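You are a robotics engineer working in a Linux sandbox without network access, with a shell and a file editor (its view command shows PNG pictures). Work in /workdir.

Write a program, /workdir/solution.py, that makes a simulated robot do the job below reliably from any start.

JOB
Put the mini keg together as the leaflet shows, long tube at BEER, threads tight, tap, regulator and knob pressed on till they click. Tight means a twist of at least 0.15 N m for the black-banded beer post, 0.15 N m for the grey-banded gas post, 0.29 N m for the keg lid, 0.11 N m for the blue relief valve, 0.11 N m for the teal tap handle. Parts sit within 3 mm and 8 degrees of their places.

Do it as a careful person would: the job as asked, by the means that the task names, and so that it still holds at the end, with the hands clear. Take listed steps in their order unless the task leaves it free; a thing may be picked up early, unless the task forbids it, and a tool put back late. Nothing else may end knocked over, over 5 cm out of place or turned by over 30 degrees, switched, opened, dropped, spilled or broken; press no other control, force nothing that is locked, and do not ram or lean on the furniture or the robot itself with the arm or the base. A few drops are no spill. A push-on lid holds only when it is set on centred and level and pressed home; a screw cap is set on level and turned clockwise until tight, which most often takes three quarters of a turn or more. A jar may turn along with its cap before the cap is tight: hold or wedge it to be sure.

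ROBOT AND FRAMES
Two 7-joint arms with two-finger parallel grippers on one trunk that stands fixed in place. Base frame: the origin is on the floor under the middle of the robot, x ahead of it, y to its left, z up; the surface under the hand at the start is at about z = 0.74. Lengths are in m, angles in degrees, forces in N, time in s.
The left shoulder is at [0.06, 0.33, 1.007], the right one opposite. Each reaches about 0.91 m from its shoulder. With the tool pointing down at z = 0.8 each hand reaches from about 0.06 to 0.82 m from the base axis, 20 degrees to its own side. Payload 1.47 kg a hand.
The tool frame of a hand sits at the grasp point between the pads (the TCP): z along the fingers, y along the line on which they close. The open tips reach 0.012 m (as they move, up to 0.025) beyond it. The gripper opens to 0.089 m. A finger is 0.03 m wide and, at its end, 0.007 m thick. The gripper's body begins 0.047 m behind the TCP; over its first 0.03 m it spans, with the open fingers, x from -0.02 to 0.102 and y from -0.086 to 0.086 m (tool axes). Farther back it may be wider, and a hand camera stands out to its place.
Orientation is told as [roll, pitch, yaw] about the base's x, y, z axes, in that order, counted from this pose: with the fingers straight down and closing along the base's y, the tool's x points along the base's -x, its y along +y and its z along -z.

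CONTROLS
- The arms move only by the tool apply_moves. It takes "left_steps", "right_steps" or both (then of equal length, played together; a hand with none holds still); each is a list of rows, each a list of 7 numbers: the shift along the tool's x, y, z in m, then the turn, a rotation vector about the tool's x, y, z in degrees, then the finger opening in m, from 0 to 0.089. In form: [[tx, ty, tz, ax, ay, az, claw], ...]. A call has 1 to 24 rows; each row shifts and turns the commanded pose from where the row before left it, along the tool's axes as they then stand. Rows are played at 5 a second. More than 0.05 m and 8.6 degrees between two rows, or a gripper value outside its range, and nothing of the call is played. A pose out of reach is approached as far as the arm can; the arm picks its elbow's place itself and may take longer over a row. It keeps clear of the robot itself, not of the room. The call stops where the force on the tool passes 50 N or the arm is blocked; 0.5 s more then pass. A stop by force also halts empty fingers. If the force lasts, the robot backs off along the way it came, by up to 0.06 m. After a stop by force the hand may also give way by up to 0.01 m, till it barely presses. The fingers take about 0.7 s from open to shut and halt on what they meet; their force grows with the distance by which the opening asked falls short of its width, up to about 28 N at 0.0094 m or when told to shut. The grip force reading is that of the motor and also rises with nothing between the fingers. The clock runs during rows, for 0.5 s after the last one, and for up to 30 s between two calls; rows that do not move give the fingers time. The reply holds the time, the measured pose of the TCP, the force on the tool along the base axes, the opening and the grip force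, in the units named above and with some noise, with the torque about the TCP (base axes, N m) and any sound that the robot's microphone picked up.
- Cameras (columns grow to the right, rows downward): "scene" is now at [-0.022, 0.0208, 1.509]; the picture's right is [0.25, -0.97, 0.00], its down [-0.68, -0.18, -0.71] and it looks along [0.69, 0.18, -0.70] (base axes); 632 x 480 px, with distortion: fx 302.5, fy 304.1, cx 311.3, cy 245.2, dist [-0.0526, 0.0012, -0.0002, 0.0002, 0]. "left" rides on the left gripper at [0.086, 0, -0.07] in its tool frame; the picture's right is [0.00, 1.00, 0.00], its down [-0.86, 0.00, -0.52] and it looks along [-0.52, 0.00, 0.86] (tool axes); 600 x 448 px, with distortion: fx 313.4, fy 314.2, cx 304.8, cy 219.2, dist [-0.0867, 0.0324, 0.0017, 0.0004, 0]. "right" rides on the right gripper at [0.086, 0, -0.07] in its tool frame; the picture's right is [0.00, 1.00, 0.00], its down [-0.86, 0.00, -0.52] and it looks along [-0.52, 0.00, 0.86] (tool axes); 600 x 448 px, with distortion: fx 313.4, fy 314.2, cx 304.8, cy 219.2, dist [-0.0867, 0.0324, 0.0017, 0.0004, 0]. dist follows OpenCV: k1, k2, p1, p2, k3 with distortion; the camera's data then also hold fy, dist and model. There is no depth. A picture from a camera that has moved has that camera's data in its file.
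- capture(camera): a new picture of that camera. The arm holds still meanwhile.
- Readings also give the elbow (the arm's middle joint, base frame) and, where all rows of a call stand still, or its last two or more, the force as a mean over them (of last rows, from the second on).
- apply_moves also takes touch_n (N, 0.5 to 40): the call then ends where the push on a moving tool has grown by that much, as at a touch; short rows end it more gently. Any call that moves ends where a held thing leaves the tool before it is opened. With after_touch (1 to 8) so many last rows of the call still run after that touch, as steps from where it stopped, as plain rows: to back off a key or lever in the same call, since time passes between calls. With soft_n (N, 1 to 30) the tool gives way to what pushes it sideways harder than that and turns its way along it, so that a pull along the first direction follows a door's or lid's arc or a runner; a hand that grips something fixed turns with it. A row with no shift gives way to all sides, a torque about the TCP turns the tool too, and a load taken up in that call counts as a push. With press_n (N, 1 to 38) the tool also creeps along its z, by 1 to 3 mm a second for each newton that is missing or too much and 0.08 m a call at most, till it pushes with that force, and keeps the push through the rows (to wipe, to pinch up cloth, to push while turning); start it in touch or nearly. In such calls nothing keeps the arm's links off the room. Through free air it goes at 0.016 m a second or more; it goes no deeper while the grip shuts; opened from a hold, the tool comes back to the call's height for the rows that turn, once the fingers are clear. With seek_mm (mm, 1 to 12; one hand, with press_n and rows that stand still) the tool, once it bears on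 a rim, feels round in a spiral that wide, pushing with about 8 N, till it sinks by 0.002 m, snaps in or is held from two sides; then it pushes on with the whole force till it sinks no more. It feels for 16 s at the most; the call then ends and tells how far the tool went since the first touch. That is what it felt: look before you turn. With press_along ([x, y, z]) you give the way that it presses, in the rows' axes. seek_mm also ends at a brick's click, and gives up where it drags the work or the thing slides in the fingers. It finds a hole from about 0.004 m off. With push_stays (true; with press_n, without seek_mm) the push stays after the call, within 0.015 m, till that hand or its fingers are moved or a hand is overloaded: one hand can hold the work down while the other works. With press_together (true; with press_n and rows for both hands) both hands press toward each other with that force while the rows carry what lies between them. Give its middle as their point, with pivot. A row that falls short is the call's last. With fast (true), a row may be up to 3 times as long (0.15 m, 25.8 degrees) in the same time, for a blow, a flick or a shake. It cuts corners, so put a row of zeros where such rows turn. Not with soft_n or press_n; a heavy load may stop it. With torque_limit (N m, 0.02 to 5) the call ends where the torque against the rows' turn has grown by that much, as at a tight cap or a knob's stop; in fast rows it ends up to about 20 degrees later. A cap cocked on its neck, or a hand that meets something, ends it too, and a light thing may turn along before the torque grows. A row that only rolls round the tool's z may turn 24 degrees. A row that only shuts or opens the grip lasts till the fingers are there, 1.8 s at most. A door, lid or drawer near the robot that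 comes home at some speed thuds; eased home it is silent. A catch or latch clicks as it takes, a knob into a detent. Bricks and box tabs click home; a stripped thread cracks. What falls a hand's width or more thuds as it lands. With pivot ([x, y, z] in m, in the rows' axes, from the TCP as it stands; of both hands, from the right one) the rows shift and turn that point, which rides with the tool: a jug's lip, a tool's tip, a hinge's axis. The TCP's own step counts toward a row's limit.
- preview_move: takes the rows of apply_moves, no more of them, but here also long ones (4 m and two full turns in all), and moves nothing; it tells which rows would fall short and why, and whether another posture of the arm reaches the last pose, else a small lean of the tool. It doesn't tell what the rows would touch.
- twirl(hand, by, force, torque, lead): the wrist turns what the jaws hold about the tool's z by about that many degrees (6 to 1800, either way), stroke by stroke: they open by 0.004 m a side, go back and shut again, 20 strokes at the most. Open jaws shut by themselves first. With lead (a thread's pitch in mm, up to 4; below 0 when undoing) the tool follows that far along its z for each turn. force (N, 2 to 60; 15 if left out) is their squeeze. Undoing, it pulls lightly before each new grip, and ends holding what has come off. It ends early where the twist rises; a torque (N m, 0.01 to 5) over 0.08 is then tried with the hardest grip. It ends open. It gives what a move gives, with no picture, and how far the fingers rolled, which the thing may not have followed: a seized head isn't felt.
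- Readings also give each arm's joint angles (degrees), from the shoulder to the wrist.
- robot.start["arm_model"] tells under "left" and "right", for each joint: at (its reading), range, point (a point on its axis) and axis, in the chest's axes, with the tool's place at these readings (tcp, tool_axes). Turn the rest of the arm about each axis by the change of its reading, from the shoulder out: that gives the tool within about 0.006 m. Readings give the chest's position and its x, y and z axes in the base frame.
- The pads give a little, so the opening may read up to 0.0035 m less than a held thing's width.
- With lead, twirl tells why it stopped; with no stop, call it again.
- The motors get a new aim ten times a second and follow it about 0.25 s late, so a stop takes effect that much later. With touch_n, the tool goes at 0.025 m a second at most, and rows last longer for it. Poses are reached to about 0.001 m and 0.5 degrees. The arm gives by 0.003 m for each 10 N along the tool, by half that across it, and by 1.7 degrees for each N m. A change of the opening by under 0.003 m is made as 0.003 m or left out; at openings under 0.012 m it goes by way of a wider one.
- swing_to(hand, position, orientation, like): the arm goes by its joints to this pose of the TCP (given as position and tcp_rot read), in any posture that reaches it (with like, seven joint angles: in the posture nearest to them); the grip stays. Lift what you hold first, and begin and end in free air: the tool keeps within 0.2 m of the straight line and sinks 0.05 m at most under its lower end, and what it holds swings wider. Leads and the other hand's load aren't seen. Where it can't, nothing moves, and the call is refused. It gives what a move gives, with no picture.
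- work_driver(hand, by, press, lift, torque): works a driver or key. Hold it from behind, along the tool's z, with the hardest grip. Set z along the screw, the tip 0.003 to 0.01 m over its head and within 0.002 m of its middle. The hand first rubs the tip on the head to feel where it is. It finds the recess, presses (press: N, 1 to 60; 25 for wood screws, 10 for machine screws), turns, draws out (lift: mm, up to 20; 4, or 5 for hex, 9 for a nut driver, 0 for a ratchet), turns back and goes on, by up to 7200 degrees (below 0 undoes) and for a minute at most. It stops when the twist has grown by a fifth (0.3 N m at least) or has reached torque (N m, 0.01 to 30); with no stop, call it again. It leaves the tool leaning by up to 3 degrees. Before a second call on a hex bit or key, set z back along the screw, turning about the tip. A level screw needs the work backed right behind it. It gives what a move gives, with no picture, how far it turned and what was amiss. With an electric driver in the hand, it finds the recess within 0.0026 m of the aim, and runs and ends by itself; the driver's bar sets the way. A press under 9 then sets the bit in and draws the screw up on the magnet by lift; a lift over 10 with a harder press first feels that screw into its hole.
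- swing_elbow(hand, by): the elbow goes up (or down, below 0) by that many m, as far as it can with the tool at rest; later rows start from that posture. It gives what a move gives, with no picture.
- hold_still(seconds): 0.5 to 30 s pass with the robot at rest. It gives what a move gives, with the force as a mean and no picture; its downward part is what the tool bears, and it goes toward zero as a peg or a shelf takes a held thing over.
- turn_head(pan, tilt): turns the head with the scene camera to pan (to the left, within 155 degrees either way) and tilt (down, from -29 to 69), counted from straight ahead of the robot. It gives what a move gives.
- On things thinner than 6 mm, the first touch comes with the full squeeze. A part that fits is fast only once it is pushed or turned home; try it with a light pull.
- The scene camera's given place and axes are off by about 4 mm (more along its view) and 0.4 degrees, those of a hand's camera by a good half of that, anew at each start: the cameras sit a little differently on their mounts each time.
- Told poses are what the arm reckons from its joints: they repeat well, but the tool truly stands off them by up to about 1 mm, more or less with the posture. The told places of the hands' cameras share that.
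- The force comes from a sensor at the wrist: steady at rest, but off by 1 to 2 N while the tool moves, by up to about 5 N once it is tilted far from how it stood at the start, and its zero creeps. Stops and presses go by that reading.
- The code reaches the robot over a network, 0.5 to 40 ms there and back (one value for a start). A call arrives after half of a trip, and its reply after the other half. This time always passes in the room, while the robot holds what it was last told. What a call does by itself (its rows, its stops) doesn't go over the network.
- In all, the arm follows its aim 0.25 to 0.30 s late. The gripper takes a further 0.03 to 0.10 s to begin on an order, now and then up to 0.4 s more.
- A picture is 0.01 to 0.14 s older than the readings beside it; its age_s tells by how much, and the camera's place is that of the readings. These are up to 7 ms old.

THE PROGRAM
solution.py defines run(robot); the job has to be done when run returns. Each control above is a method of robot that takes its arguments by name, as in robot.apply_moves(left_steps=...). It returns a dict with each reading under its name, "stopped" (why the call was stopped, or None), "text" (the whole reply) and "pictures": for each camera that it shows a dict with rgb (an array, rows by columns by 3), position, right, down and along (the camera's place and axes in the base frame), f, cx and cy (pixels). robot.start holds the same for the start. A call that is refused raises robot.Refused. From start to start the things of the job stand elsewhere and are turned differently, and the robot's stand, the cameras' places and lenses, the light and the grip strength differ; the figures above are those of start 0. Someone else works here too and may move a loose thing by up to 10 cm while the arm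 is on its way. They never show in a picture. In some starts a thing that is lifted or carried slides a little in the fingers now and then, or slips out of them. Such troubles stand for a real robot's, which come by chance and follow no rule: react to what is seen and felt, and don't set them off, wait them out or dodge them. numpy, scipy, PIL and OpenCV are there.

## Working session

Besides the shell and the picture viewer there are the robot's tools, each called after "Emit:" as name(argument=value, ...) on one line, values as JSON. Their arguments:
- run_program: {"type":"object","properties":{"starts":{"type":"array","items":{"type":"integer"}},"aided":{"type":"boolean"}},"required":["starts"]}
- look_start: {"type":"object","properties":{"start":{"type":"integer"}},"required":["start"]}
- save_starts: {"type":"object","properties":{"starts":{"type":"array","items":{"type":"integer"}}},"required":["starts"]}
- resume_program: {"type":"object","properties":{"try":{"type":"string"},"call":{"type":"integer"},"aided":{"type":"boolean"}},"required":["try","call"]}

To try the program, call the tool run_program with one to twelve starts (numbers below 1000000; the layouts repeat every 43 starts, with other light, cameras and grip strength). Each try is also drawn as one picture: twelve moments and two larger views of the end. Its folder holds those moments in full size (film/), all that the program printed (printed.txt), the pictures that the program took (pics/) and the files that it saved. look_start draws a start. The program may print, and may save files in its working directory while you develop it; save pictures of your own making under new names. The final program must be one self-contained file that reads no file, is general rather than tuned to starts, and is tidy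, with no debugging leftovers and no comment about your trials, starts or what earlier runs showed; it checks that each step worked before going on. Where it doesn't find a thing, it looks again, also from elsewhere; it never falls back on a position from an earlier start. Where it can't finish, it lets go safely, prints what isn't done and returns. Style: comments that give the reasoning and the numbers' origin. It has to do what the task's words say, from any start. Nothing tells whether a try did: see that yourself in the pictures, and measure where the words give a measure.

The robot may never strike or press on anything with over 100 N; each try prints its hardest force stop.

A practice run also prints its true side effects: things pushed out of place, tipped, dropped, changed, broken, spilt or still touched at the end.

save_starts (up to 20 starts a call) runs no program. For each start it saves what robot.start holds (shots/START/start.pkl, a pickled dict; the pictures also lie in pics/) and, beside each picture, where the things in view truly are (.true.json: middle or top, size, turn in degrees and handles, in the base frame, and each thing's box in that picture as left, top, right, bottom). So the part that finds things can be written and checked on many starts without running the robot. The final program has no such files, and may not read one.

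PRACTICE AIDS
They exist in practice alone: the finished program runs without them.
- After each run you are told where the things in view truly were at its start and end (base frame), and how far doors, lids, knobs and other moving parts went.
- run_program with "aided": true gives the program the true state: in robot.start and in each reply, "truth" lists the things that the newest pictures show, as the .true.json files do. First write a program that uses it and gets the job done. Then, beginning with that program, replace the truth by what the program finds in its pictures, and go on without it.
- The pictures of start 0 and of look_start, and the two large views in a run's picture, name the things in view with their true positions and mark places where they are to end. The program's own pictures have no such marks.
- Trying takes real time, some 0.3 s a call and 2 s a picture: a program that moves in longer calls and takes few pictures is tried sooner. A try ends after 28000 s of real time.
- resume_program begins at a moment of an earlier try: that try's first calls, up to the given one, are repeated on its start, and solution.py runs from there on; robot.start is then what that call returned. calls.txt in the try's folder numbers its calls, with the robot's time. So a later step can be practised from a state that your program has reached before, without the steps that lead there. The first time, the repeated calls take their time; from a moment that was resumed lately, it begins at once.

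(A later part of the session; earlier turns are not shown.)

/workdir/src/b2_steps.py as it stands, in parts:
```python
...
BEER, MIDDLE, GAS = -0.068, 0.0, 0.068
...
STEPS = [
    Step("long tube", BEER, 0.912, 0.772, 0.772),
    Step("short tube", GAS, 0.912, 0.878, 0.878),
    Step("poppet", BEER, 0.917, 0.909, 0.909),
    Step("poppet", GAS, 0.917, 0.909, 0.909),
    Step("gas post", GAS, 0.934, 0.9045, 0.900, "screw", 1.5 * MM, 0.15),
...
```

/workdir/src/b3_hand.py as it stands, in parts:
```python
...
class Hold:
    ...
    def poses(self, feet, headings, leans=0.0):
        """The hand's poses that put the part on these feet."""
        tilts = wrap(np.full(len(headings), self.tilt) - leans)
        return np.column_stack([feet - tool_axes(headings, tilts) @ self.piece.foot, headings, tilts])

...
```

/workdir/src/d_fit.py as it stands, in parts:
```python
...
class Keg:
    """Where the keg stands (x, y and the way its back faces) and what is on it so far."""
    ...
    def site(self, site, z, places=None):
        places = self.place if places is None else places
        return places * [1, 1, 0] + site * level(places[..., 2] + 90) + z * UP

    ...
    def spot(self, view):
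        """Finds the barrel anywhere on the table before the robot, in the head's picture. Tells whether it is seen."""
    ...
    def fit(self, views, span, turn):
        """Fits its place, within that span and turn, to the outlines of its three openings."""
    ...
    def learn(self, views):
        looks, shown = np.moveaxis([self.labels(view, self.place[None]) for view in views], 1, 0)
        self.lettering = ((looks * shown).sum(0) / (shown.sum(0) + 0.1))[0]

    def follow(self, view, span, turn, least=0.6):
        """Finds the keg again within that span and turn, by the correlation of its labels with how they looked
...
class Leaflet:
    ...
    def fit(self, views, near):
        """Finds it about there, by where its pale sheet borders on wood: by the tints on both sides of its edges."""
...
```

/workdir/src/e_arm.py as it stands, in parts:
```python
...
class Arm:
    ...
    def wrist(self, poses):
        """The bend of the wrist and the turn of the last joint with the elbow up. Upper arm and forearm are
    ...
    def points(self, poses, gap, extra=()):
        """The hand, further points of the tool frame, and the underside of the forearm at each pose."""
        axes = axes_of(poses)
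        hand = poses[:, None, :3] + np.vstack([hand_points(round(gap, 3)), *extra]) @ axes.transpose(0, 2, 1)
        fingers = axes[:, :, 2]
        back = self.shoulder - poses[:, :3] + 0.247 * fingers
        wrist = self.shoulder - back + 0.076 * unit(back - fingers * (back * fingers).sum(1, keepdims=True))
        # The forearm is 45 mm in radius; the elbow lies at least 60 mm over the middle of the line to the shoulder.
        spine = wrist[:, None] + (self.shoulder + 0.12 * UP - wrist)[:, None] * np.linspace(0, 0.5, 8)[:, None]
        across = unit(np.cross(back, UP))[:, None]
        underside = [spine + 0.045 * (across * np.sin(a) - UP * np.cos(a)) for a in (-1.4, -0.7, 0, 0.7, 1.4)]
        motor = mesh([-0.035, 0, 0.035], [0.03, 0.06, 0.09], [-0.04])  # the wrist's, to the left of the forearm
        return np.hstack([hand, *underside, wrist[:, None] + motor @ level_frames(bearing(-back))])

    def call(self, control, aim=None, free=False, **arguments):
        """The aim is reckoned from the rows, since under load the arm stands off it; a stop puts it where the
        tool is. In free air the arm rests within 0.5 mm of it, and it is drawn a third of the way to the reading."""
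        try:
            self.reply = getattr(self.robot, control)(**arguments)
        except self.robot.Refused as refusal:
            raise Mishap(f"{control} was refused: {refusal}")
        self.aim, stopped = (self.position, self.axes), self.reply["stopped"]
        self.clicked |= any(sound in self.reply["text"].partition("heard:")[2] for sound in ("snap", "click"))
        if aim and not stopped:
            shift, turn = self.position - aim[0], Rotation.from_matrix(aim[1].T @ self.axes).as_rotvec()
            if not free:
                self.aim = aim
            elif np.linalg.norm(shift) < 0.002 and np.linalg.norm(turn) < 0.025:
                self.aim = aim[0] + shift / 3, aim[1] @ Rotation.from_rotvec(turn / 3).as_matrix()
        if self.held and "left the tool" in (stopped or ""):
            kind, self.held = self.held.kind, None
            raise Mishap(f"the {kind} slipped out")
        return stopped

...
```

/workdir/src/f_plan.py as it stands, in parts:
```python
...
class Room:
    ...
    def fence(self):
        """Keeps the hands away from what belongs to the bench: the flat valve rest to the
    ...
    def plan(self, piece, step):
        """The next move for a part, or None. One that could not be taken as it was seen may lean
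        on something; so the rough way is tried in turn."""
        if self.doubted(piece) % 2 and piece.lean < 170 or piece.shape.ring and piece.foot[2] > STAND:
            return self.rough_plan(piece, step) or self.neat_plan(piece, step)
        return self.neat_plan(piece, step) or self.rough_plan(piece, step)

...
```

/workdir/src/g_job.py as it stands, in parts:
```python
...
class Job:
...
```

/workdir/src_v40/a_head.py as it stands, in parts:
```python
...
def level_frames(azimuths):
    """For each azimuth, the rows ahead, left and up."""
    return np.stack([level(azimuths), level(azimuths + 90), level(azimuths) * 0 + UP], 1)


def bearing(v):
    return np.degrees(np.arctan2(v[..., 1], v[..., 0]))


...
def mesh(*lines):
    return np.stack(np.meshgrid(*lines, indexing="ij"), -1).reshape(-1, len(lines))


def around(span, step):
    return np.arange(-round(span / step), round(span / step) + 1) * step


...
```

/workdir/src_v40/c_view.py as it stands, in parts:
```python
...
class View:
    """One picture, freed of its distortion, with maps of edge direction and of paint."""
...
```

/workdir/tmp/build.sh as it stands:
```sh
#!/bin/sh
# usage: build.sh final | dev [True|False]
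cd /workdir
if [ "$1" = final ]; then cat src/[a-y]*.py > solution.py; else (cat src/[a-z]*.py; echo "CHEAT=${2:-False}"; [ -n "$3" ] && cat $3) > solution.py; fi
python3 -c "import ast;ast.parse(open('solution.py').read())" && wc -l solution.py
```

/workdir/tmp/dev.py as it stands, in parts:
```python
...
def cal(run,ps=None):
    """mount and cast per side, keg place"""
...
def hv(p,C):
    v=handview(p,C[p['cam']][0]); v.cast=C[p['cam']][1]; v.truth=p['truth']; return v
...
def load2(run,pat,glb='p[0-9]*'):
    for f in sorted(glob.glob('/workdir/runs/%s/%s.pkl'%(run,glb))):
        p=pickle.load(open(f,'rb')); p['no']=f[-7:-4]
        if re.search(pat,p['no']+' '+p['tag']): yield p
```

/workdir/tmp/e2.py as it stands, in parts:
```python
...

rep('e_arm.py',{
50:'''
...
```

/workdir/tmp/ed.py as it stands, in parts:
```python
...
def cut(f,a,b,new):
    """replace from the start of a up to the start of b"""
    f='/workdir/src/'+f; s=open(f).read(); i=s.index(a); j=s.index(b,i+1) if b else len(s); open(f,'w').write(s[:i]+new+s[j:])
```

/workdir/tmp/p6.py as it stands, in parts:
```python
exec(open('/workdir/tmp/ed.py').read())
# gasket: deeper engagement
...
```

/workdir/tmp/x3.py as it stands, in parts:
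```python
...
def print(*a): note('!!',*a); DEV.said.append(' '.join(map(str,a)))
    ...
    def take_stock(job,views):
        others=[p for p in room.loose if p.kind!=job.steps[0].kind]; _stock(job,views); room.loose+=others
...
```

```bash
cd /workdir && cat > tmp/e1.py <<'EOF'
exec(open('/workdir/tmp/ed.py').read())
cut('e_arm.py','        motor = mesh([-0.035','    def call(','''        # The wrist's motor stands out to the left of the forearm; as the elbow wanders, it may come under the hand too.
        motor, low = mesh([-0.035, 0, 0.035], around(0.09, 0.03), [-0.04]), poses[:, :3] - axes @ [0.076, 0, 0.247]
        return np.hstack([hand, *underside, wrist[:, None] + motor[motor[:, 1] > 0] @ level_frames(bearing(-back)),
                          low[:, None] + motor @ level_frames(poses[:, 3])])

''')
EOF
python3 tmp/e1.py; (for r in "0 60" "60 120" "120 180" "180 240"; do OMP_NUM_THREADS=1 timeout 550 python3 tmp/t66.py $r > tmp/o_${r% *}.txt 2>&1 & done; wait); cat tmp/o_{0,60,120,180}.txt | grep -c ^OK; cat tmp/o_{0,60,120,180}.txt | grep -v ^OK | grep -v "gasket.*lean 21"| cut -c1-150; cat tmp/o_{0,60,120,180}.txt | grep -c slide
```

```text
197
FAIL 16 st 17 lid keg [0.55 0.1 ] at [ 0.198 -0.008] r 0.198 h -15 lean 90  14s
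FAIL 47 st 3 tap keg [0.55 0.05] at [0.146 0.028] r 0.149 h 72 lean 98  10s
FAIL 187 st 18 poppet keg [ 0.55 -0.05] at [0.028 0.221] r 0.223 h -114 lean 90  41s
9
```

```bash
cd /workdir && awk 'length>120{print FILENAME": "FNR}' src/[a-y]*.py; sh tmp/build.sh dev False; rm -rf src_v41; cp -r src src_v41
```

```text
2394 solution.py
```

Emit:
run_program(starts=[105,106,107,108,109,110,111,112,113,114,115,116], aided=true)

```text
start 105: the program ran to its end; ended at 1104 s after 551 calls; force stops 0; side effects: none; picture: runs/044_start105/film.png
truly, at the start (base frame, m): long dip tube middle [0.636, 0.22, 0.82], turned -83.0 degrees; poppet middle [0.647, 0.125, 0.772], turned -83.0 degrees; short dip tube middle [0.702, 0.055, 0.745], turned -131.0 degrees; poppet middle [0.653, 0.077, 0.772], turned -83.0 degrees; lid gasket middle [0.417, 0.093, 0.743], turned -12.0 degrees; black-banded beer post middle [0.463, 0.165, 0.76], turned -126.0 degrees; black beer tap middle [0.725, -0.273, 0.772], turned -18.0 degrees; grey-banded gas post middle [0.408, -0.104, 0.76], turned -90.0 degrees; grey gas regulator middle [0.582, -0.35, 0.772], turned 17.0 degrees; keg lid middle [0.52, -0.27, 0.749], turned 71.0 degrees; blue relief valve middle [0.418, -0.196, 0.75], turned -14.0 degrees; teal tap handle middle [0.694, -0.405, 0.767], turned -71.0 degrees; yellow pressure knob middle [0.395, -0.262, 0.747], turned 172.0 degrees; mini keg middle [0.55, -0.1, 0.843], turned -90.0 degrees; tube stand middle [0.645, 0.149, 0.754], turned -83.0 degrees
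truly, at the end (base frame, m): lid gasket middle [0.552, -0.099, 0.903], turned -49.0 degrees; black-banded beer post middle [0.55, -0.168, 0.92], turned -65.0 degrees; black beer tap middle [0.534, -0.167, 0.959], turned -92.0 degrees; grey-banded gas post middle [0.553, -0.032, 0.92], turned -155.0 degrees; grey gas regulator middle [0.549, -0.032, 0.958], turned -93.0 degrees; keg lid middle [0.551, -0.1, 0.915], turned 175.0 degrees; blue relief valve middle [0.551, -0.1, 0.929], turned -10.0 degrees; teal tap handle middle [0.55, -0.168, 1.006], turned -82.0 degrees; yellow pressure knob middle [0.553, -0.032, 0.986], turned -177.0 degrees; blue hose plug middle [0.361, 0.499, 0.748], turned 0.0 degrees; worn washer middle [0.41, -0.6, 0.744], turned -90.0 degrees; blue hose plug middle [0.429, 0.499, 0.748], turned 0.0 degrees; knurled bonnet middle [0.41, -0.7, 0.75], turned 90.0 degrees; new washer middle [0.51, -0.6, 0.756], turned -90.0 degrees; red hose plug middle [0.476, 0.499, 0.748], turned 0.0 degrees; washer block middle [0.51, -0.6, 0.749], turned -90.0 degrees
t46 LYING short tube [0.702, 0.055, 0.745] 85 found
t361 beer post: it is no longer where it was
t537 NOT HOME gasket [-1.3 -1.2  1. ] 10
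t629 gasket: the fingers shut to 0 mm
t635 NOT HOME gasket [-1.4 -1.3  1. ] 10
t635 gasket: there is no room to press on it
t642 NOT HOME gasket [-1.3 -1.1  1. ] 10
t728 BAD CONFIRM gasket
t736 gasket: the gasket slipped out
t744 NOT HOME gasket [-2.3 -2.2 -2. ] 19
real 2073 cpu 136

start 106: the program ran to its end; ended at 733 s after 368 calls; force stops 0; side effects: none; picture: runs/044_start106/film.png
truly, at the start (base frame, m): long dip tube middle [0.598, 0.288, 0.82], turned -110.0 degrees; poppet middle [0.566, 0.197, 0.772], turned -110.0 degrees; short dip tube middle [0.698, 0.295, 0.759], turned 3.0 degrees; poppet middle [0.549, 0.152, 0.772], turned -110.0 degrees; lid gasket middle [0.706, 0.364, 0.743], turned 162.0 degrees; black-banded beer post middle [0.418, 0.177, 0.76], turned 86.0 degrees; black beer tap middle [0.704, -0.192, 0.772], turned -149.0 degrees; grey-banded gas post middle [0.412, -0.043, 0.76], turned -34.0 degrees; grey gas regulator middle [0.695, -0.308, 0.772], turned 47.0 degrees; keg lid middle [0.578, -0.389, 0.749], turned -63.0 degrees; blue relief valve middle [0.621, -0.269, 0.75], turned -35.0 degrees; teal tap handle middle [0.363, -0.212, 0.767], turned -120.0 degrees; yellow pressure knob middle [0.44, -0.238, 0.747], turned -122.0 degrees; mini keg middle [0.55, 0.0, 0.843], turned -90.0 degrees; tube stand middle [0.574, 0.22, 0.754], turned -110.0 degrees; valve rest middle [0.52, -0.27, 0.745], turned -90.0 degrees
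truly, at the end (base frame, m): lid gasket middle [0.549, -0.001, 0.903], turned 159.0 degrees; black-banded beer post middle [0.549, -0.068, 0.92], turned 120.0 degrees; black beer tap middle [0.533, -0.067, 0.959], turned -94.0 degrees; grey-banded gas post middle [0.55, 0.068, 0.92], turned -142.0 degrees; grey gas regulator middle [0.546, 0.068, 0.958], turned -88.0 degrees; keg lid middle [0.55, 0.0, 0.915], turned -70.0 degrees; blue relief valve middle [0.55, 0.0, 0.929], turned 16.0 degrees; teal tap handle middle [0.549, -0.068, 1.006], turned -75.0 degrees; yellow pressure knob middle [0.55, 0.068, 0.986], turned -150.0 degrees; blue hose plug middle [0.361, 0.598, 0.748], turned 0.0 degrees; knurled bonnet middle [0.41, -0.6, 0.75], turned 90.0 degrees; blue hose plug middle [0.429, 0.598, 0.748], turned 0.0 degrees; blue gas hose middle [0.395, 0.509, 0.744]; worn washer middle [0.41, -0.5, 0.744], turned -90.0 degrees; red hose plug middle [0.476, 0.598, 0.748], turned 0.0 degrees; new washer middle [0.51, -0.5, 0.756], turned -90.0 degrees
real 1674 cpu 80

start 107: the program did not end by itself; ended at 56 s after 36 calls; force stops 0; side effects: none; picture: runs/044_start107/film.png
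truly, at the start (base frame, m): long dip tube middle [0.577, 0.457, 0.82], turned -81.0 degrees; poppet middle [0.591, 0.362, 0.772], turned -81.0 degrees; short dip tube middle [0.524, 0.247, 0.759], turned -36.0 degrees; poppet middle [0.599, 0.315, 0.772], turned -81.0 degrees; lid gasket middle [0.465, 0.349, 0.743], turned -2.0 degrees; black-banded beer post middle [0.646, 0.235, 0.76], turned 158.0 degrees; black beer tap middle [0.59, -0.07, 0.772], turned -36.0 degrees; grey gas regulator middle [0.613, -0.228, 0.772], turned -156.0 degrees; keg lid middle [0.427, -0.078, 0.749], turned 91.0 degrees; blue relief valve middle [0.507, -0.066, 0.75], turned 149.0 degrees; teal tap handle middle [0.359, 0.079, 0.767], turned -80.0 degrees; yellow pressure knob middle [0.427, -0.22, 0.747], turned -2.0 degrees; valve rest middle [0.52, -0.17, 0.745], turned -90.0 degrees; mini keg middle [0.55, 0.1, 0.843], turned -90.0 degrees; new washer middle [0.51, -0.4, 0.756], turned -90.0 degrees; worn washer middle [0.41, -0.4, 0.744], turned -90.0 degrees
truly, at the end (base frame, m): long dip tube middle [0.577, 0.457, 0.82], turned -81.0 degrees; poppet middle [0.591, 0.362, 0.772], turned -81.0 degrees; short dip tube middle [0.524, 0.247, 0.759], turned -36.0 degrees; poppet middle [0.599, 0.315, 0.772], turned -81.0 degrees; lid gasket middle [0.465, 0.349, 0.743], turned -2.0 degrees; black-banded beer post middle [0.646, 0.235, 0.76], turned 158.0 degrees; black beer tap middle [0.59, -0.07, 0.772], turned -36.0 degrees; grey gas regulator middle [0.613, -0.228, 0.772], turned -156.0 degrees; keg lid middle [0.427, -0.078, 0.749], turned 91.0 degrees; blue relief valve middle [0.507, -0.066, 0.75], turned 149.0 degrees; teal tap handle middle [0.359, 0.079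, 0.767], turned -80.0 degrees; yellow pressure knob middle [0.427, -0.22, 0.747], turned -2.0 degrees; mini keg middle [0.55, 0.1, 0.843], turned -90.0 degrees; tube stand middle [0.588, 0.386, 0.754], turned -81.0 degrees; knurled bonnet middle [0.41, -0.5, 0.75], turned 90.0 degrees; worn washer middle [0.41, -0.4, 0.744], turned -90.0 degrees

start 108: the program did not end by itself; ended at 50 s after 35 calls; force stops 0; side effects: none; picture: runs/044_start108/film.png
truly, at the start (base frame, m): long dip tube middle [0.649, 0.346, 0.82], turned -96.0 degrees; poppet middle [0.639, 0.25, 0.772], turned -96.0 degrees; short dip tube middle [0.518, 0.177, 0.759], turned -155.0 degrees; poppet middle [0.634, 0.203, 0.772], turned -96.0 degrees; lid gasket middle [0.454, 0.25, 0.743], turned -76.0 degrees; black-banded beer post middle [0.624, -0.091, 0.76], turned 123.0 degrees; black beer tap middle [0.596, -0.153, 0.772], turned 81.0 degrees; grey-banded gas post middle [0.485, 0.338, 0.76], turned -14.0 degrees; grey gas regulator middle [0.588, -0.312, 0.772], turned -113.0 degrees; keg lid middle [0.387, -0.132, 0.749], turned 60.0 degrees; blue relief valve middle [0.418, -0.297, 0.75], turned -79.0 degrees; teal tap handle middle [0.356, 0.007, 0.767], turned 50.0 degrees; yellow pressure knob middle [0.589, -0.216, 0.747], turned 89.0 degrees; mini keg middle [0.55, 0.05, 0.843], turned -90.0 degrees; tube stand middle [0.641, 0.274, 0.754], turned -96.0 degrees; valve rest middle [0.52, -0.22, 0.745], turned -90.0 degrees
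truly, at the end (base frame, m): long dip tube middle [0.649, 0.346, 0.82], turned -96.0 degrees; poppet middle [0.639, 0.25, 0.772], turned -96.0 degrees; short dip tube middle [0.518, 0.177, 0.759], turned -155.0 degrees; poppet middle [0.634, 0.203, 0.772], turned -96.0 degrees; lid gasket middle [0.454, 0.25, 0.743], turned -76.0 degrees; black-banded beer post middle [0.624, -0.091, 0.76], turned 123.0 degrees; black beer tap middle [0.596, -0.153, 0.772], turned 81.0 degrees; grey-banded gas post middle [0.485, 0.338, 0.76], turned -14.0 degrees; grey gas regulator middle [0.588, -0.312, 0.772], turned -113.0 degrees; keg lid middle [0.387, -0.132, 0.749], turned 60.0 degrees; blue relief valve middle [0.418, -0.297, 0.75], turned -79.0 degrees; teal tap handle middle [0.356, 0.007, 0.767], turned 50.0 degrees; yellow pressure knob middle [0.589, -0.216, 0.747], turned 89.0 degrees; mini keg middle [0.55, 0.05, 0.843], turned -90.0 degrees; knurled bonnet middle [0.41, -0.55, 0.75], turned 90.0 degrees; tube stand middle [0.641, 0.274, 0.754], turned -96.0 degrees

start 109: the program ran to its end; ended at 918 s after 516 calls; force stops 0; side effects: none; picture: runs/044_start109/film.png
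truly, at the start (base frame, m): long dip tube middle [0.663, 0.305, 0.82], turned -98.0 degrees; poppet middle [0.649, 0.21, 0.772], turned -98.0 degrees; short dip tube middle [0.581, 0.265, 0.759], turned 104.0 degrees; poppet middle [0.642, 0.163, 0.772], turned -98.0 degrees; lid gasket middle [0.434, 0.25, 0.743], turned 103.0 degrees; black-banded beer post middle [0.568, 0.343, 0.76], turned 88.0 degrees; black beer tap middle [0.601, -0.262, 0.772], turned -113.0 degrees; grey-banded gas post middle [0.36, 0.156, 0.76], turned 74.0 degrees; grey gas regulator middle [0.512, -0.397, 0.772], turned 175.0 degrees; keg lid middle [0.454, -0.191, 0.749], turned -33.0 degrees; blue relief valve middle [0.458, -0.294, 0.75], turned 88.0 degrees; teal tap handle middle [0.415, -0.034, 0.767], turned 0.0 degrees; yellow pressure knob middle [0.368, -0.236, 0.747], turned -93.0 degrees; mini keg middle [0.55, 0.0, 0.843], turned -90.0 degrees; valve rest middle [0.52, -0.27, 0.745], turned -90.0 degrees
truly, at the end (base frame, m): lid gasket middle [0.547, -0.01, 0.903], turned 149.0 degrees; black-banded beer post middle [0.548, -0.079, 0.92], turned 99.0 degrees; black beer tap middle [0.532, -0.079, 0.959], turned -89.0 degrees; grey-banded gas post middle [0.545, 0.057, 0.92], turned 74.0 degrees; grey gas regulator middle [0.54, 0.058, 0.958], turned -95.0 degrees; keg lid middle [0.547, -0.011, 0.915], turned -9.0 degrees; blue relief valve middle [0.547, -0.011, 0.929], turned 108.0 degrees; teal tap handle middle [0.548, -0.079, 1.006], turned -80.0 degrees; yellow pressure knob middle [0.545, 0.057, 0.986], turned -109.0 degrees; blue hose plug middle [0.361, 0.598, 0.748], turned 0.0 degrees; knurled bonnet middle [0.41, -0.6, 0.75], turned 90.0 degrees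; blue hose plug middle [0.429, 0.598, 0.748], turned 0.0 degrees; blue gas hose middle [0.395, 0.509, 0.744]; worn washer middle [0.41, -0.5, 0.744], turned -90.0 degrees; red hose plug middle [0.476, 0.598, 0.748], turned 0.0 degrees; new washer middle [0.51, -0.5, 0.756], turned -90.0 degrees
t392 NOT HOME gasket [-0.7  0.4  0. ] 11
t463 BAD CONFIRM gasket
t470 gasket: the gasket slipped out
t475 NOT HOME gasket [-1.7 -0.8 -4. ] 20
t801 BAD CONFIRM handle
t803 BAD CONFIRM handle
t858 knob: it is no longer where it was
real 1818 cpu 114

start 110: the program did not end by itself; ended at 51 s after 35 calls; force stops 0; side effects: none; picture: runs/044_start110/film.png
truly, at the start (base frame, m): long dip tube middle [0.652, 0.298, 0.82], turned -93.0 degrees; poppet middle [0.647, 0.202, 0.772], turned -93.0 degrees; short dip tube middle [0.531, 0.19, 0.759], turned -111.0 degrees; poppet middle [0.644, 0.154, 0.772], turned -93.0 degrees; lid gasket middle [0.454, 0.166, 0.743], turned -53.0 degrees; black-banded beer post middle [0.56, 0.138, 0.76], turned 87.0 degrees; black beer tap middle [0.655, -0.139, 0.772], turned 79.0 degrees; grey-banded gas post middle [0.492, 0.319, 0.76], turned 15.0 degrees; grey gas regulator middle [0.688, -0.289, 0.772], turned 78.0 degrees; keg lid middle [0.389, 0.056, 0.749], turned -109.0 degrees; blue relief valve middle [0.379, -0.309, 0.75], turned 131.0 degrees; teal tap handle middle [0.625, -0.317, 0.767], turned -102.0 degrees; yellow pressure knob middle [0.343, -0.21, 0.747], turned 82.0 degrees; valve rest middle [0.52, -0.27, 0.745], turned -90.0 degrees; mini keg middle [0.55, 0.0, 0.843], turned -90.0 degrees; new washer middle [0.51, -0.5, 0.756], turned -90.0 degrees
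truly, at the end (base frame, m): long dip tube middle [0.652, 0.298, 0.82], turned -93.0 degrees; poppet middle [0.647, 0.202, 0.772], turned -93.0 degrees; short dip tube middle [0.531, 0.19, 0.759], turned -111.0 degrees; poppet middle [0.644, 0.154, 0.772], turned -93.0 degrees; lid gasket middle [0.454, 0.166, 0.743], turned -53.0 degrees; black-banded beer post middle [0.56, 0.138, 0.76], turned 87.0 degrees; black beer tap middle [0.655, -0.139, 0.772], turned 79.0 degrees; grey-banded gas post middle [0.492, 0.319, 0.76], turned 15.0 degrees; grey gas regulator middle [0.688, -0.289, 0.772], turned 78.0 degrees; keg lid middle [0.389, 0.056, 0.749], turned -109.0 degrees; blue relief valve middle [0.379, -0.309, 0.75], turned 131.0 degrees; teal tap handle middle [0.625, -0.317, 0.767], turned -102.0 degrees; yellow pressure knob middle [0.343, -0.21, 0.747], turned 82.0 degrees; mini keg middle [0.55, 0.0, 0.843], turned -90.0 degrees; knurled bonnet middle [0.41, -0.6, 0.75], turned 90.0 degrees; tube stand middle [0.648, 0.226, 0.754], turned -93.0 degrees

start 111: the program ran to its end; ended at 731 s after 412 calls; force stops 0; side effects: none; picture: runs/044_start111/film.png
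truly, at the start (base frame, m): long dip tube middle [0.599, 0.302, 0.82], turned -111.0 degrees; poppet middle [0.564, 0.212, 0.772], turned -111.0 degrees; short dip tube middle [0.701, 0.251, 0.759], turned 129.0 degrees; poppet middle [0.547, 0.167, 0.772], turned -111.0 degrees; lid gasket middle [0.449, 0.272, 0.743], turned 9.0 degrees; black-banded beer post middle [0.433, 0.139, 0.76], turned 104.0 degrees; black beer tap middle [0.669, -0.242, 0.772], turned 33.0 degrees; grey-banded gas post middle [0.596, 0.384, 0.76], turned -62.0 degrees; grey gas regulator middle [0.757, -0.222, 0.772], turned -96.0 degrees; keg lid middle [0.364, -0.38, 0.749], turned -80.0 degrees; blue relief valve middle [0.382, -0.079, 0.75], turned -43.0 degrees; teal tap handle middle [0.49, -0.14, 0.767], turned 101.0 degrees; yellow pressure knob middle [0.599, -0.228, 0.747], turned -63.0 degrees; mini keg middle [0.55, 0.0, 0.843], turned -90.0 degrees; tube stand middle [0.573, 0.234, 0.754], turned -111.0 degrees; valve rest middle [0.52, -0.27, 0.745], turned -90.0 degrees
truly, at the end (base frame, m): lid gasket middle [0.55, 0.0, 0.903], turned 17.0 degrees; black-banded beer post middle [0.55, -0.068, 0.92], turned 132.0 degrees; black beer tap middle [0.534, -0.068, 0.959], turned -90.0 degrees; grey-banded gas post middle [0.551, 0.068, 0.92], turned -50.0 degrees; grey gas regulator middle [0.546, 0.068, 0.958], turned -91.0 degrees; keg lid middle [0.55, 0.0, 0.915], turned -34.0 degrees; blue relief valve middle [0.55, 0.0, 0.929], turned -47.0 degrees; teal tap handle middle [0.55, -0.068, 1.006], turned -88.0 degrees; yellow pressure knob middle [0.551, 0.068, 0.986], turned -59.0 degrees; blue hose plug middle [0.361, 0.598, 0.748], turned 0.0 degrees; knurled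 bonnet middle [0.41, -0.6, 0.75], turned 90.0 degrees; blue hose plug middle [0.429, 0.598, 0.748], turned 0.0 degrees; blue gas hose middle [0.395, 0.509, 0.744]; worn washer middle [0.41, -0.5, 0.744], turned -90.0 degrees; red hose plug middle [0.476, 0.598, 0.748], turned 0.0 degrees; new washer middle [0.51, -0.5, 0.756], turned -90.0 degrees
real 1667 cpu 81

start 112: the program ran to its end; ended at 894 s after 442 calls; force stops 0; side effects: none; picture: runs/044_start112/film.png
truly, at the start (base frame, m): long dip tube middle [0.651, 0.32, 0.82], turned -89.0 degrees; poppet middle [0.653, 0.224, 0.772], turned -89.0 degrees; short dip tube middle [0.733, 0.294, 0.759], turned 166.0 degrees; poppet middle [0.654, 0.176, 0.772], turned -89.0 degrees; lid gasket middle [0.54, 0.238, 0.743], turned 159.0 degrees; black-banded beer post middle [0.528, -0.157, 0.76], turned -54.0 degrees; black beer tap middle [0.773, -0.154, 0.772], turned 78.0 degrees; grey-banded gas post middle [0.508, 0.094, 0.76], turned 35.0 degrees; grey gas regulator middle [0.691, -0.173, 0.772], turned 141.0 degrees; keg lid middle [0.791, -0.363, 0.749], turned 4.0 degrees; blue relief valve middle [0.68, -0.301, 0.75], turned 96.0 degrees; teal tap handle middle [0.58, -0.196, 0.767], turned -159.0 degrees; yellow pressure knob middle [0.505, -0.378, 0.747], turned 83.0 degrees; valve rest middle [0.62, -0.27, 0.745], turned -90.0 degrees; mini keg middle [0.65, 0.0, 0.843], turned -90.0 degrees; worn washer middle [0.51, -0.5, 0.744], turned -90.0 degrees
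truly, at the end (base frame, m): poppet middle [0.65, -0.079, 0.921], turned -87.0 degrees; lid gasket middle [0.653, -0.011, 0.903], turned 135.0 degrees; black-banded beer post middle [0.65, -0.079, 0.92], turned -54.0 degrees; black beer tap middle [0.633, -0.078, 0.959], turned -91.0 degrees; grey-banded gas post middle [0.656, 0.057, 0.92], turned 29.0 degrees; grey gas regulator middle [0.652, 0.057, 0.958], turned -90.0 degrees; keg lid middle [0.653, -0.011, 0.915], turned 57.0 degrees; blue relief valve middle [0.653, -0.011, 0.929], turned 105.0 degrees; teal tap handle middle [0.65, -0.079, 1.006], turned -102.0 degrees; yellow pressure knob middle [0.656, 0.057, 0.986], turned 30.0 degrees; blue hose plug middle [0.461, 0.599, 0.748], turned 0.0 degrees; knurled bonnet middle [0.51, -0.6, 0.75], turned 90.0 degrees; blue gas hose middle [0.495, 0.509, 0.744]; blue hose plug middle [0.529, 0.599, 0.748], turned 0.0 degrees; worn washer middle [0.51, -0.5, 0.744], turned -90.0 degrees; red hose plug middle [0.576, 0.599, 0.748], turned 0.0 degrees
real 1957 cpu 82

start 113: the program ran to its end; ended at 761 s after 359 calls; force stops 0; side effects: none; picture: runs/044_start113/film.png
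truly, at the start (base frame, m): long dip tube middle [0.582, 0.31, 0.82], turned -88.0 degrees; poppet middle [0.585, 0.214, 0.772], turned -88.0 degrees; short dip tube middle [0.719, 0.205, 0.759], turned -73.0 degrees; poppet middle [0.586, 0.166, 0.772], turned -88.0 degrees; lid gasket middle [0.469, 0.26, 0.743], turned 32.0 degrees; black-banded beer post middle [0.385, 0.122, 0.76], turned 69.0 degrees; black beer tap middle [0.711, -0.184, 0.772], turned 108.0 degrees; grey-banded gas post middle [0.648, 0.423, 0.76], turned -173.0 degrees; grey gas regulator middle [0.778, -0.274, 0.772], turned -174.0 degrees; keg lid middle [0.554, -0.159, 0.749], turned -8.0 degrees; blue relief valve middle [0.49, -0.196, 0.75], turned 119.0 degrees; yellow pressure knob middle [0.476, -0.334, 0.747], turned -157.0 degrees; mini keg middle [0.55, 0.0, 0.843], turned -90.0 degrees; tube stand middle [0.584, 0.238, 0.754], turned -88.0 degrees; valve rest middle [0.52, -0.27, 0.745], turned -90.0 degrees
truly, at the end (base frame, m): poppet middle [0.52, -0.055, 0.921], turned -90.0 degrees; lid gasket middle [0.521, 0.014, 0.903], turned 31.0 degrees; black-banded beer post middle [0.519, -0.055, 0.92], turned 114.0 degrees; black beer tap middle [0.503, -0.055, 0.959], turned -89.0 degrees; grey-banded gas post middle [0.522, 0.081, 0.92], turned -169.0 degrees; grey gas regulator middle [0.518, 0.081, 0.958], turned -85.0 degrees; keg lid middle [0.52, 0.013, 0.915], turned 95.0 degrees; blue relief valve middle [0.52, 0.013, 0.929], turned 158.0 degrees; teal tap handle middle [0.519, -0.055, 1.006], turned -139.0 degrees; yellow pressure knob middle [0.522, 0.081, 0.986], turned -158.0 degrees; blue hose plug middle [0.361, 0.599, 0.748], turned 0.0 degrees; knurled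 bonnet middle [0.41, -0.6, 0.75], turned 90.0 degrees; blue hose plug middle [0.429, 0.599, 0.748], turned 0.0 degrees; blue gas hose middle [0.395, 0.509, 0.744]; worn washer middle [0.41, -0.5, 0.744], turned -90.0 degrees; red hose plug middle [0.476, 0.599, 0.748], turned 0.0 degrees
t619 no plan handle [0.135 0.006 0.74 ]
real 1716 cpu 84

start 114: the program ran to its end; ended at 851 s after 439 calls; force stops 0; side effects: none; picture: runs/044_start114/film.png
truly, at the start (base frame, m): long dip tube middle [0.639, 0.223, 0.82], turned -90.0 degrees; poppet middle [0.639, 0.127, 0.772], turned -90.0 degrees; short dip tube middle [0.573, 0.103, 0.759], turned 25.0 degrees; poppet middle [0.639, 0.079, 0.772], turned -90.0 degrees; lid gasket middle [0.486, 0.063, 0.743], turned -11.0 degrees; black-banded beer post middle [0.389, -0.264, 0.76], turned 92.0 degrees; black beer tap middle [0.628, -0.287, 0.772], turned -120.0 degrees; grey-banded gas post middle [0.527, 0.135, 0.76], turned 6.0 degrees; grey gas regulator middle [0.708, -0.326, 0.772], turned -16.0 degrees; keg lid middle [0.702, -0.207, 0.749], turned -96.0 degrees; blue relief valve middle [0.71, -0.069, 0.75], turned 73.0 degrees; teal tap handle middle [0.389, -0.067, 0.767], turned -106.0 degrees; yellow pressure knob middle [0.405, -0.413, 0.747], turned -122.0 degrees; mini keg middle [0.55, -0.1, 0.843], turned -90.0 degrees; tube stand middle [0.639, 0.151, 0.754], turned -90.0 degrees; valve rest middle [0.52, -0.37, 0.745], turned -90.0 degrees
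truly, at the end (base frame, m): long dip tube middle [0.55, -0.167, 0.844], turned -76.0 degrees; poppet middle [0.551, -0.031, 0.921], turned -90.0 degrees; poppet middle [0.55, -0.166, 0.921], turned -87.0 degrees; lid gasket middle [0.55, -0.099, 0.903], turned -13.0 degrees; black-banded beer post middle [0.551, -0.167, 0.92], turned 152.0 degrees; black beer tap middle [0.535, -0.167, 0.959], turned -90.0 degrees; grey-banded gas post middle [0.55, -0.031, 0.92], turned 41.0 degrees; grey gas regulator middle [0.546, -0.03, 0.958], turned -100.0 degrees; keg lid middle [0.55, -0.099, 0.915], turned 3.0 degrees; blue relief valve middle [0.55, -0.099, 0.929], turned -6.0 degrees; teal tap handle middle [0.551, -0.167, 1.006], turned 177.0 degrees; yellow pressure knob middle [0.55, -0.031, 0.986], turned -114.0 degrees; blue hose plug middle [0.361, 0.499, 0.748], turned 0.0 degrees; worn washer middle [0.41, -0.6, 0.744], turned -90.0 degrees; blue hose plug middle [0.429, 0.499, 0.748], turned 0.0 degrees; knurled bonnet middle [0.41, -0.7, 0.75], turned 90.0 degrees
real 1845 cpu 81

start 115: the program ran to its end; ended at 847 s after 423 calls; force stops 0; side effects: none; picture: runs/044_start115/film.png
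truly, at the start (base frame, m): long dip tube middle [0.571, 0.459, 0.82], turned -67.0 degrees; poppet middle [0.608, 0.371, 0.772], turned -67.0 degrees; short dip tube middle [0.568, 0.375, 0.759], turned 40.0 degrees; poppet middle [0.626, 0.327, 0.772], turned -67.0 degrees; lid gasket middle [0.426, 0.24, 0.743], turned -68.0 degrees; black-banded beer post middle [0.68, 0.24, 0.76], turned -60.0 degrees; black beer tap middle [0.695, -0.06, 0.772], turned -76.0 degrees; grey-banded gas post middle [0.772, 0.263, 0.76], turned 46.0 degrees; grey gas regulator middle [0.647, -0.204, 0.772], turned -16.0 degrees; keg lid middle [0.565, -0.071, 0.749], turned -15.0 degrees; blue relief valve middle [0.468, -0.258, 0.75], turned 159.0 degrees; teal tap handle middle [0.432, -0.18, 0.767], turned 168.0 degrees; yellow pressure knob middle [0.482, -0.051, 0.747], turned 154.0 degrees; tube stand middle [0.599, 0.393, 0.754], turned -67.0 degrees; blue gas hose middle [0.445, 0.609, 0.744]; mini keg middle [0.6, 0.1, 0.843], turned -90.0 degrees
truly, at the end (base frame, m): lid gasket middle [0.604, 0.094, 0.903], turned -27.0 degrees; black-banded beer post middle [0.602, 0.026, 0.92], turned -55.0 degrees; black beer tap middle [0.586, 0.026, 0.959], turned -90.0 degrees; grey-banded gas post middle [0.605, 0.162, 0.92], turned 3.0 degrees; grey gas regulator middle [0.6, 0.162, 0.958], turned -93.0 degrees; keg lid middle [0.603, 0.094, 0.915], turned -15.0 degrees; blue relief valve middle [0.603, 0.094, 0.929], turned 144.0 degrees; teal tap handle middle [0.602, 0.026, 1.006], turned 156.0 degrees; yellow pressure knob middle [0.605, 0.162, 0.986], turned 163.0 degrees; blue gas hose middle [0.445, 0.609, 0.744]; blue hose plug middle [0.411, 0.698, 0.748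], turned 0.0 degrees; knurled bonnet middle [0.46, -0.5, 0.75], turned 90.0 degrees; blue hose plug middle [0.479, 0.698, 0.748], turned 0.0 degrees; red hose plug middle [0.526, 0.698, 0.748], turned 0.0 degrees; worn washer middle [0.46, -0.4, 0.744], turned -90.0 degrees; red gas hose middle [0.56, 0.609, 0.744]
t392 gasket: the gasket slipped out
t423 LYING gasket [0.42, 0.209, 0.743] 180 MISSED
real 1810 cpu 87

start 116: the program ran to its end; ended at 699 s after 389 calls; force stops 0; side effects: none; picture: runs/044_start116/film.png
truly, at the start (base frame, m): long dip tube middle [0.605, 0.448, 0.82], turned -93.0 degrees; poppet middle [0.6, 0.352, 0.772], turned -93.0 degrees; short dip tube middle [0.772, 0.348, 0.759], turned -50.0 degrees; poppet middle [0.597, 0.304, 0.772], turned -93.0 degrees; lid gasket middle [0.695, 0.377, 0.743], turned 11.0 degrees; black-banded beer post middle [0.457, 0.478, 0.76], turned 135.0 degrees; black beer tap middle [0.617, -0.203, 0.772], turned -80.0 degrees; grey-banded gas post middle [0.395, 0.224, 0.76], turned 125.0 degrees; grey gas regulator middle [0.622, -0.279, 0.772], turned -122.0 degrees; keg lid middle [0.378, 0.054, 0.749], turned -40.0 degrees; blue relief valve middle [0.532, -0.078, 0.75], turned -107.0 degrees; teal tap handle middle [0.705, -0.037, 0.767], turned -163.0 degrees; yellow pressure knob middle [0.373, -0.218, 0.747], turned -148.0 degrees; valve rest middle [0.52, -0.17, 0.745], turned -90.0 degrees; mini keg middle [0.55, 0.1, 0.843], turned -90.0 degrees
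truly, at the end (base frame, m): poppet middle [0.55, 0.167, 0.921], turned -92.0 degrees; poppet middle [0.552, 0.032, 0.921], turned -91.0 degrees; lid gasket middle [0.552, 0.099, 0.903], turned 12.0 degrees; black-banded beer post middle [0.552, 0.031, 0.92], turned 132.0 degrees; black beer tap middle [0.536, 0.031, 0.959], turned -90.0 degrees; grey-banded gas post middle [0.551, 0.167, 0.92], turned -147.0 degrees; grey gas regulator middle [0.546, 0.168, 0.958], turned -92.0 degrees; keg lid middle [0.551, 0.099, 0.915], turned 112.0 degrees; blue relief valve middle [0.551, 0.099, 0.929], turned -43.0 degrees; teal tap handle middle [0.552, 0.031, 1.006], turned -166.0 degrees; yellow pressure knob middle [0.551, 0.167, 0.986], turned 123.0 degrees; blue gas hose middle [0.395, 0.609, 0.744]; knurled bonnet middle [0.41, -0.5, 0.75], turned 90.0 degrees; blue hose plug middle [0.361, 0.698, 0.748], turned 0.0 degrees; blue hose plug middle [0.429, 0.698, 0.748], turned 0.0 degrees; red hose plug middle [0.476, 0.698, 0.748], turned 0.0 degrees
real 1595 cpu 80
```

```bash
cd /workdir; free -m; nproc; cat /sys/fs/cgroup/memory.max /sys/fs/cgroup/memory.peak /sys/fs/cgroup/memory.events 2>/dev/null; df -h /workdir | tail -1; tail -3 runs/044_start107/log.txt | cut -c1-200; cat runs/044_start107/printed.txt | tail -5; dmesg 2>/dev/null | tail -5
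cat > tmp/t102.py <<'EOF'
exec(open('/workdir/tmp/dev.py').read())
import types,resource,tracemalloc
run=sys.argv[1]; ps=list(load2(run,'','p0[01]*'))[:15]; C=cal(run,ps)
print('rss0',resource.getrusage(0).ru_maxrss//1024)
r=types.SimpleNamespace(start=ps[-1]['read']); j=Job(r); j.keg.place=C['keg']; vs=[hv(p,C) for p in ps if p['cam']!='scene']
tracemalloc.start()
def peak(n): print(n,'peak %d now %d'%(tracemalloc.get_traced_memory()[1]/1e6,tracemalloc.get_traced_memory()[0]/1e6),'rss',resource.getrusage(0).ru_maxrss//1024); tracemalloc.reset_peak()
k=Keg(); k.spot(View(ps[0])); peak('spot')
j.keg.learn(vs[:3]); j.keg.follow(vs[2],0.045,30); peak('follow')
j.room.leaflet.fit(vs,j.keg.site(MIDDLE,0)+[0.22,0,0]); peak('leaflet'); j.room.fence()
_s=sightings
def sightings(views,keg,kind,spots,att):
    o=_s(views,keg,kind,spots,att)
    if tracemalloc.get_traced_memory()[1]>330e6: peak('%s %s %d'%(kind,att,len(spots)))
    return o
j.take_stock(vs); peak('stock')
j.room.plan(j.room.loose[0],STEPS[0]); peak('plan')
EOF
python3 tmp/t102.py 044_start107
```

```text
               total        used        free      shared  buff/cache   available
Mem:            3984         396        2778          13        1066        3588
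Swap:              0           0           0
2
/dev/vda        252G   20G   62G  24% /
#34   pic 014 sweep long tube
#35 t54.9 l fly n6 fast=1.0 0.4359 0.1987 1.0231 h0.2 t21.9 F0.0,0.0,-0.1  g0.0/17 q3=4 q7=27 
#36   pic 015 sweep long tube
rss0 301
spot peak 53 now 0 rss 337
follow peak 73 now 3 rss 365
leaflet peak 255 now 3 rss 537
stock peak 216 now 140 rss 537
plan peak 144 now 140 rss 537
```

```bash
cd /workdir && awk '/plan gasket/{f=1} /plan lid/{f=0} f' runs/044_start109/log.txt | grep -v -E " fly |sweep|swing_el|  keg|let_go|stock|rise|view_keg" | cut -c1-170 | head -48
```

```text
== plan gasket left cost 2.9 tilt 0 width 10 pick [  0.4551   0.2555   0.7675 285.       0.    ] place [  0.5624   0.0207   0.9425 330.       0.    ]
#196   pic 035 approach gasket
      confirm err [-0.9 -0.1  0. ] nose None moved 2.0
#197 t361.2 l descend n10 touch_=5.0 0.4566 0.2552 0.7666 h-75.0 t-0.1 F0.2,0.0,0.0  g22.8/0 q3=-23 q7=-71 
#198 t362.4 l grasp n1  0.4566 0.2552 0.7666 h-75.0 t-0.1 F0.0,-0.1,-0.1  g9.7/28 q3=-23 q7=-71 
#201   pic 036 sight gasket
      sight: in hand moved [-0.1  0.  -0. ] lean 0.5 0.0 keg moved [ 0.  -0.1] site [0.4 0.2] true-believed [ 0.7 -0.3 -0.4] tilt 1
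#202 t369.6 l set_on n8  0.5640 0.0204 0.9480 h-29.7 t0.6 F0.1,0.0,-0.2  g9.7/28 q3=-16 q7=-3 
#203 t371.4 l lower n6 touch_=7.0 0.5645 0.0202 0.9413 h-29.8 t0.5 F-1.6,1.3,6.0  g9.7/28 q3=-16 q7=-3 
      SET True aim err [-1.1  0.2] foot z 0.9149
#204 t372.7 l release n1  0.5645 0.0203 0.9411 h-29.8 t0.5 F0.3,0.0,0.0  g19.9/0 q3=-16 q7=-3 
      TRUE [ 1.3 -0.9 -3. ] tilt 21 yaw 150.0
NOT HOME gasket [ 1.3 -0.9 -3. ] 21
      CHECK gasket [ 1.5 -0.3  9. ] 0
#209 t383.5 l lower n18 touch_=3.0 0.5275 0.0056 0.9488 h-105.3 t0.1 F-0.1,-0.1,-0.3  g0.0/23 q3=-2 q7=-71 row 15: 
#210 t386.7 l wipe_down n13 press_=5.0 0.5203 0.0079 0.9321 h-104.8 t0.1 F-2.3,1.9,6.4  g0.0/23 q3=-2 q7=-70 
      TRUE [-0.7  0.4  0. ] tilt 11 yaw 147.0
NOT HOME gasket [-0.7  0.4  0. ] 11
      CHECK gasket [-0.1 -0.7  6.5] 0
      FINISH gasket False
      TRUE [-0.7  0.4  0. ] tilt 11 yaw 147.0
!! NOT HOME gasket [-0.7  0.4  0. ] 11
      CHECK gasket [-0.  -0.4  6.5] 0
== plan gasket left cost 30.9 tilt 0 width 0 pick [  0.5309  -0.0222   0.9451 320.2229   0.    ] place [  0.5      0.2166   0.7851 360.       0.    ]
#255   pic 057 approach gasket
      confirm lying [-2.9  3.1 -7. ] heading 0 lean 0 147.0 11
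== plan gasket left cost 13.3 tilt 0 width 0 pick [  0.5471   0.0031   0.9243 270.       0.    ] place [  0.5      0.2402   0.7643 270.       0.    ]
#258   pic 058 approach gasket
      confirm err [-0.1  3.1  0. ] nose None moved 4.0
!! BAD CONFIRM gasket
#259 t467.5 l descend n18 touch_=5.0 0.5496 0.0035 0.9234 h-90.3 t0.1 F0.2,0.0,0.1  g67.6/0 q3=30 q7=-47 
#260 t469.2 l grasp n1  0.5499 0.0035 0.9237 h-90.3 t0.1 F0.2,-0.2,-0.2  g56.8/28 q3=30 q7=-47 
!! gasket: the gasket slipped out
      TRUE [-1.7 -0.8 -4. ] tilt 20 yaw 145.0
!! NOT HOME gasket [-1.7 -0.8 -4. ] 20
      CHECK gasket [-1.5 -0.4  9. ] 0
#268 t484.1 l lower n18 touch_=3.0 0.5715 0.0115 0.9403 h-60.0 t-0.0 F0.5,-0.1,0.2  g0.0/22 q3=10 q7=-25 row 18: 
#269 t487.2 l wipe_down n13 press_=5.0 0.5787 0.0156 0.9322 h-60.0 t0.1 F-2.0,1.5,6.0  g0.0/23 q3=9 q7=-26 
      TRUE [0.4 0.2 0. ] tilt 0 yaw 148.0
      CHECK gasket [-1.2  0.7  0. ] 0
      FINISH gasket True
      TRUE [0.4 0.  0. ] tilt 0 yaw 148.0
      CHECK gasket [-0.8 -0.   0. ] 0
```

```bash
cd /workdir && awk '/plan gasket/{f=1} /plan lid/{f=0} f' runs/044_start105/log.txt | grep -E "wipe_down|lower|TRUE|CHECK|!! gasket|press" | cut -c1-150 | head -36; sed -n 8,49p src/c_view.py; for r in runs/0{37,40,44}*; do echo -n "$(grep -c 'wipe_down' $r/log.txt) "; done
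```

```text
#259 t510.8 r lower n6 touch_=7.0 0.5397 -0.0767 0.9412 h29.9 t-0.9 F-1.6,-0.9,4.5  g9.7/28 q3=12 q7=1 
      TRUE [-1.4 -0.2 -2. ] tilt 15 yaw -57.0
      CHECK gasket [-2.1 -1.2  8. ] 0
#265 t525.6 r lower n18 touch_=3.0 0.5353 -0.1147 0.9458 h-44.9 t0.2 F-0.3,-0.4,0.0  g0.0/23 q3=6 q7=70 row 17: 
#266 t528.7 r wipe_down n12 press_=5.0 0.5291 -0.1205 0.9321 h-44.9 t-0.1 F-1.1,-1.3,2.7  g0.0/23 q3=6 q7=70 
      TRUE [-1.4 -1.   1. ] tilt 10 yaw -54.0
      CHECK gasket [-1.3 -0.7  6.5] 0
      TRUE [-1.3 -1.2  1. ] tilt 10 yaw -54.0
      CHECK gasket [-0.8 -0.3  6.5] 0
!! gasket: the fingers shut to 0 mm
      TRUE [-1.4 -1.3  1. ] tilt 10 yaw -54.0
      CHECK gasket [-1.7 -0.   8. ] 0
!! gasket: there is no room to press on it
      TRUE [-1.3 -1.1  1. ] tilt 10 yaw -54.0
      CHECK gasket [-1.1 -0.8  6.5] 0
!! gasket: the gasket slipped out
      TRUE [-2.3 -2.2 -2. ] tilt 19 yaw -51.0
      CHECK gasket [-2.  -1.3  9. ] 0
#383 t755.6 r lower n18 touch_=3.0 0.5769 -0.0978 0.9461 h-90.3 t-0.0 F0.2,0.0,0.7  g0.0/22 q3=3 q7=115 row 16: 
#384 t758.9 r wipe_down n13 press_=5.0 0.5847 -0.0982 0.9324 h-90.3 t-0.0 F-2.5,-0.4,4.8  g0.0/23 q3=3 q7=115 
      TRUE [-1.1  0.1  0. ] tilt 0 yaw -48.0
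      CHECK gasket [-1.8  0.1  0. ] 0
      TRUE [-1.1 -0.1  0. ] tilt 0 yaw -48.0
      CHECK gasket [-1.9  0.2  0. ] 0
class View:
    """One picture, freed of its distortion, with maps of edge direction and of paint."""

    def __init__(self, picture, mount=np.zeros(6), hand=None, cast=np.zeros(2)):
        self.hand = hand  # position and axes of the tool that bears the camera
        self.cast = cast  # the tint of bare metal, as this camera sees it in this light
        self.focal = np.array([picture["f"], picture.get("fy", picture["f"])])
        self.centre = np.array([picture["cx"], picture["cy"]])
        if hand:  # a hand camera's told place is up to 3 mm at odds with the told TCP, by which the arm is steered
            position, axes = hand[0] + hand[1] @ CAMERA, hand[1] @ CAMERA_AXES
        else:
            position = np.array(picture["position"], float)
            axes = np.column_stack([picture["right"], picture["down"], picture["along"]])
        left, _, right = np.linalg.svd(axes)
        self.told = position, left @ right
        self.remount(mount)
        lens = np.array([[self.focal[0], 0, self.centre[0]], [0, self.focal[1], self.centre[1]], [0, 0, 1]])
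        size, distortion = picture["rgb"].shape[1::-1], np.array(picture.get("dist", np.zeros(5)))
        maps = cv2.initUndistortRectifyMap(lens, distortion, None, lens, size, cv2.CV_32F)
        self.rgb = cv2.remap(picture["rgb"], *maps, cv2.INTER_CUBIC, borderMode=cv2.BORDER_REPLICATE).astype(np.float32)
        self.open = np.ones(self.rgb.shape[:2], np.float32)
        self.edges = {False: self.edge_map(1.0), True: self.edge_map(0.0)}
        logs = np.log(cv2.GaussianBlur(self.rgb, (0, 0), 0.7).clip(0) + 4)
        self.light, self.tint = logs.max(2), logs[..., ::2] - logs[..., 1:2]  # red and blue over green

    def remount(self, mount):
        """Applies the mount's error: a shift and a turn in the camera's own axes."""
        position, axes = self.told
        self.position = position + axes @ mount[:3]
        self.axes = axes @ Rotation.from_rotvec(mount[3:]).as_matrix()

    def edge_map(self, blur):
        """Edge direction as a doubled-angle vector whose length saturates with the relative contrast."""
        smooth = cv2.GaussianBlur(self.rgb, (0, 0), 0.7)
        local = cv2.GaussianBlur(self.rgb.mean(2), (0, 0), 3)[..., None] + 12
        gx, gy = (cv2.Scharr(smooth, cv2.CV_32F, *d, scale=1 / 32) / local for d in ((1, 0), (0, 1)))
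        tensor = np.dstack([(gx * gx - gy * gy).sum(2), 2 * (gx * gy).sum(2), (gx * gx + gy * gy).sum(2)])
        if blur:
            tensor = cv2.GaussianBlur(tensor, (0, 0), blur)
        power = tensor[..., 2:] + 1e-9
        return tensor[..., :2] / (np.sqrt(power) * (np.sqrt(power) + 0.12) if not blur else power + 0.08 ** 2)

0 0 1 0 0 0 0 0 0 0 0 0 0 0 0 0 2 0 0 0 2 0 1 0 0 0 0 0 
```

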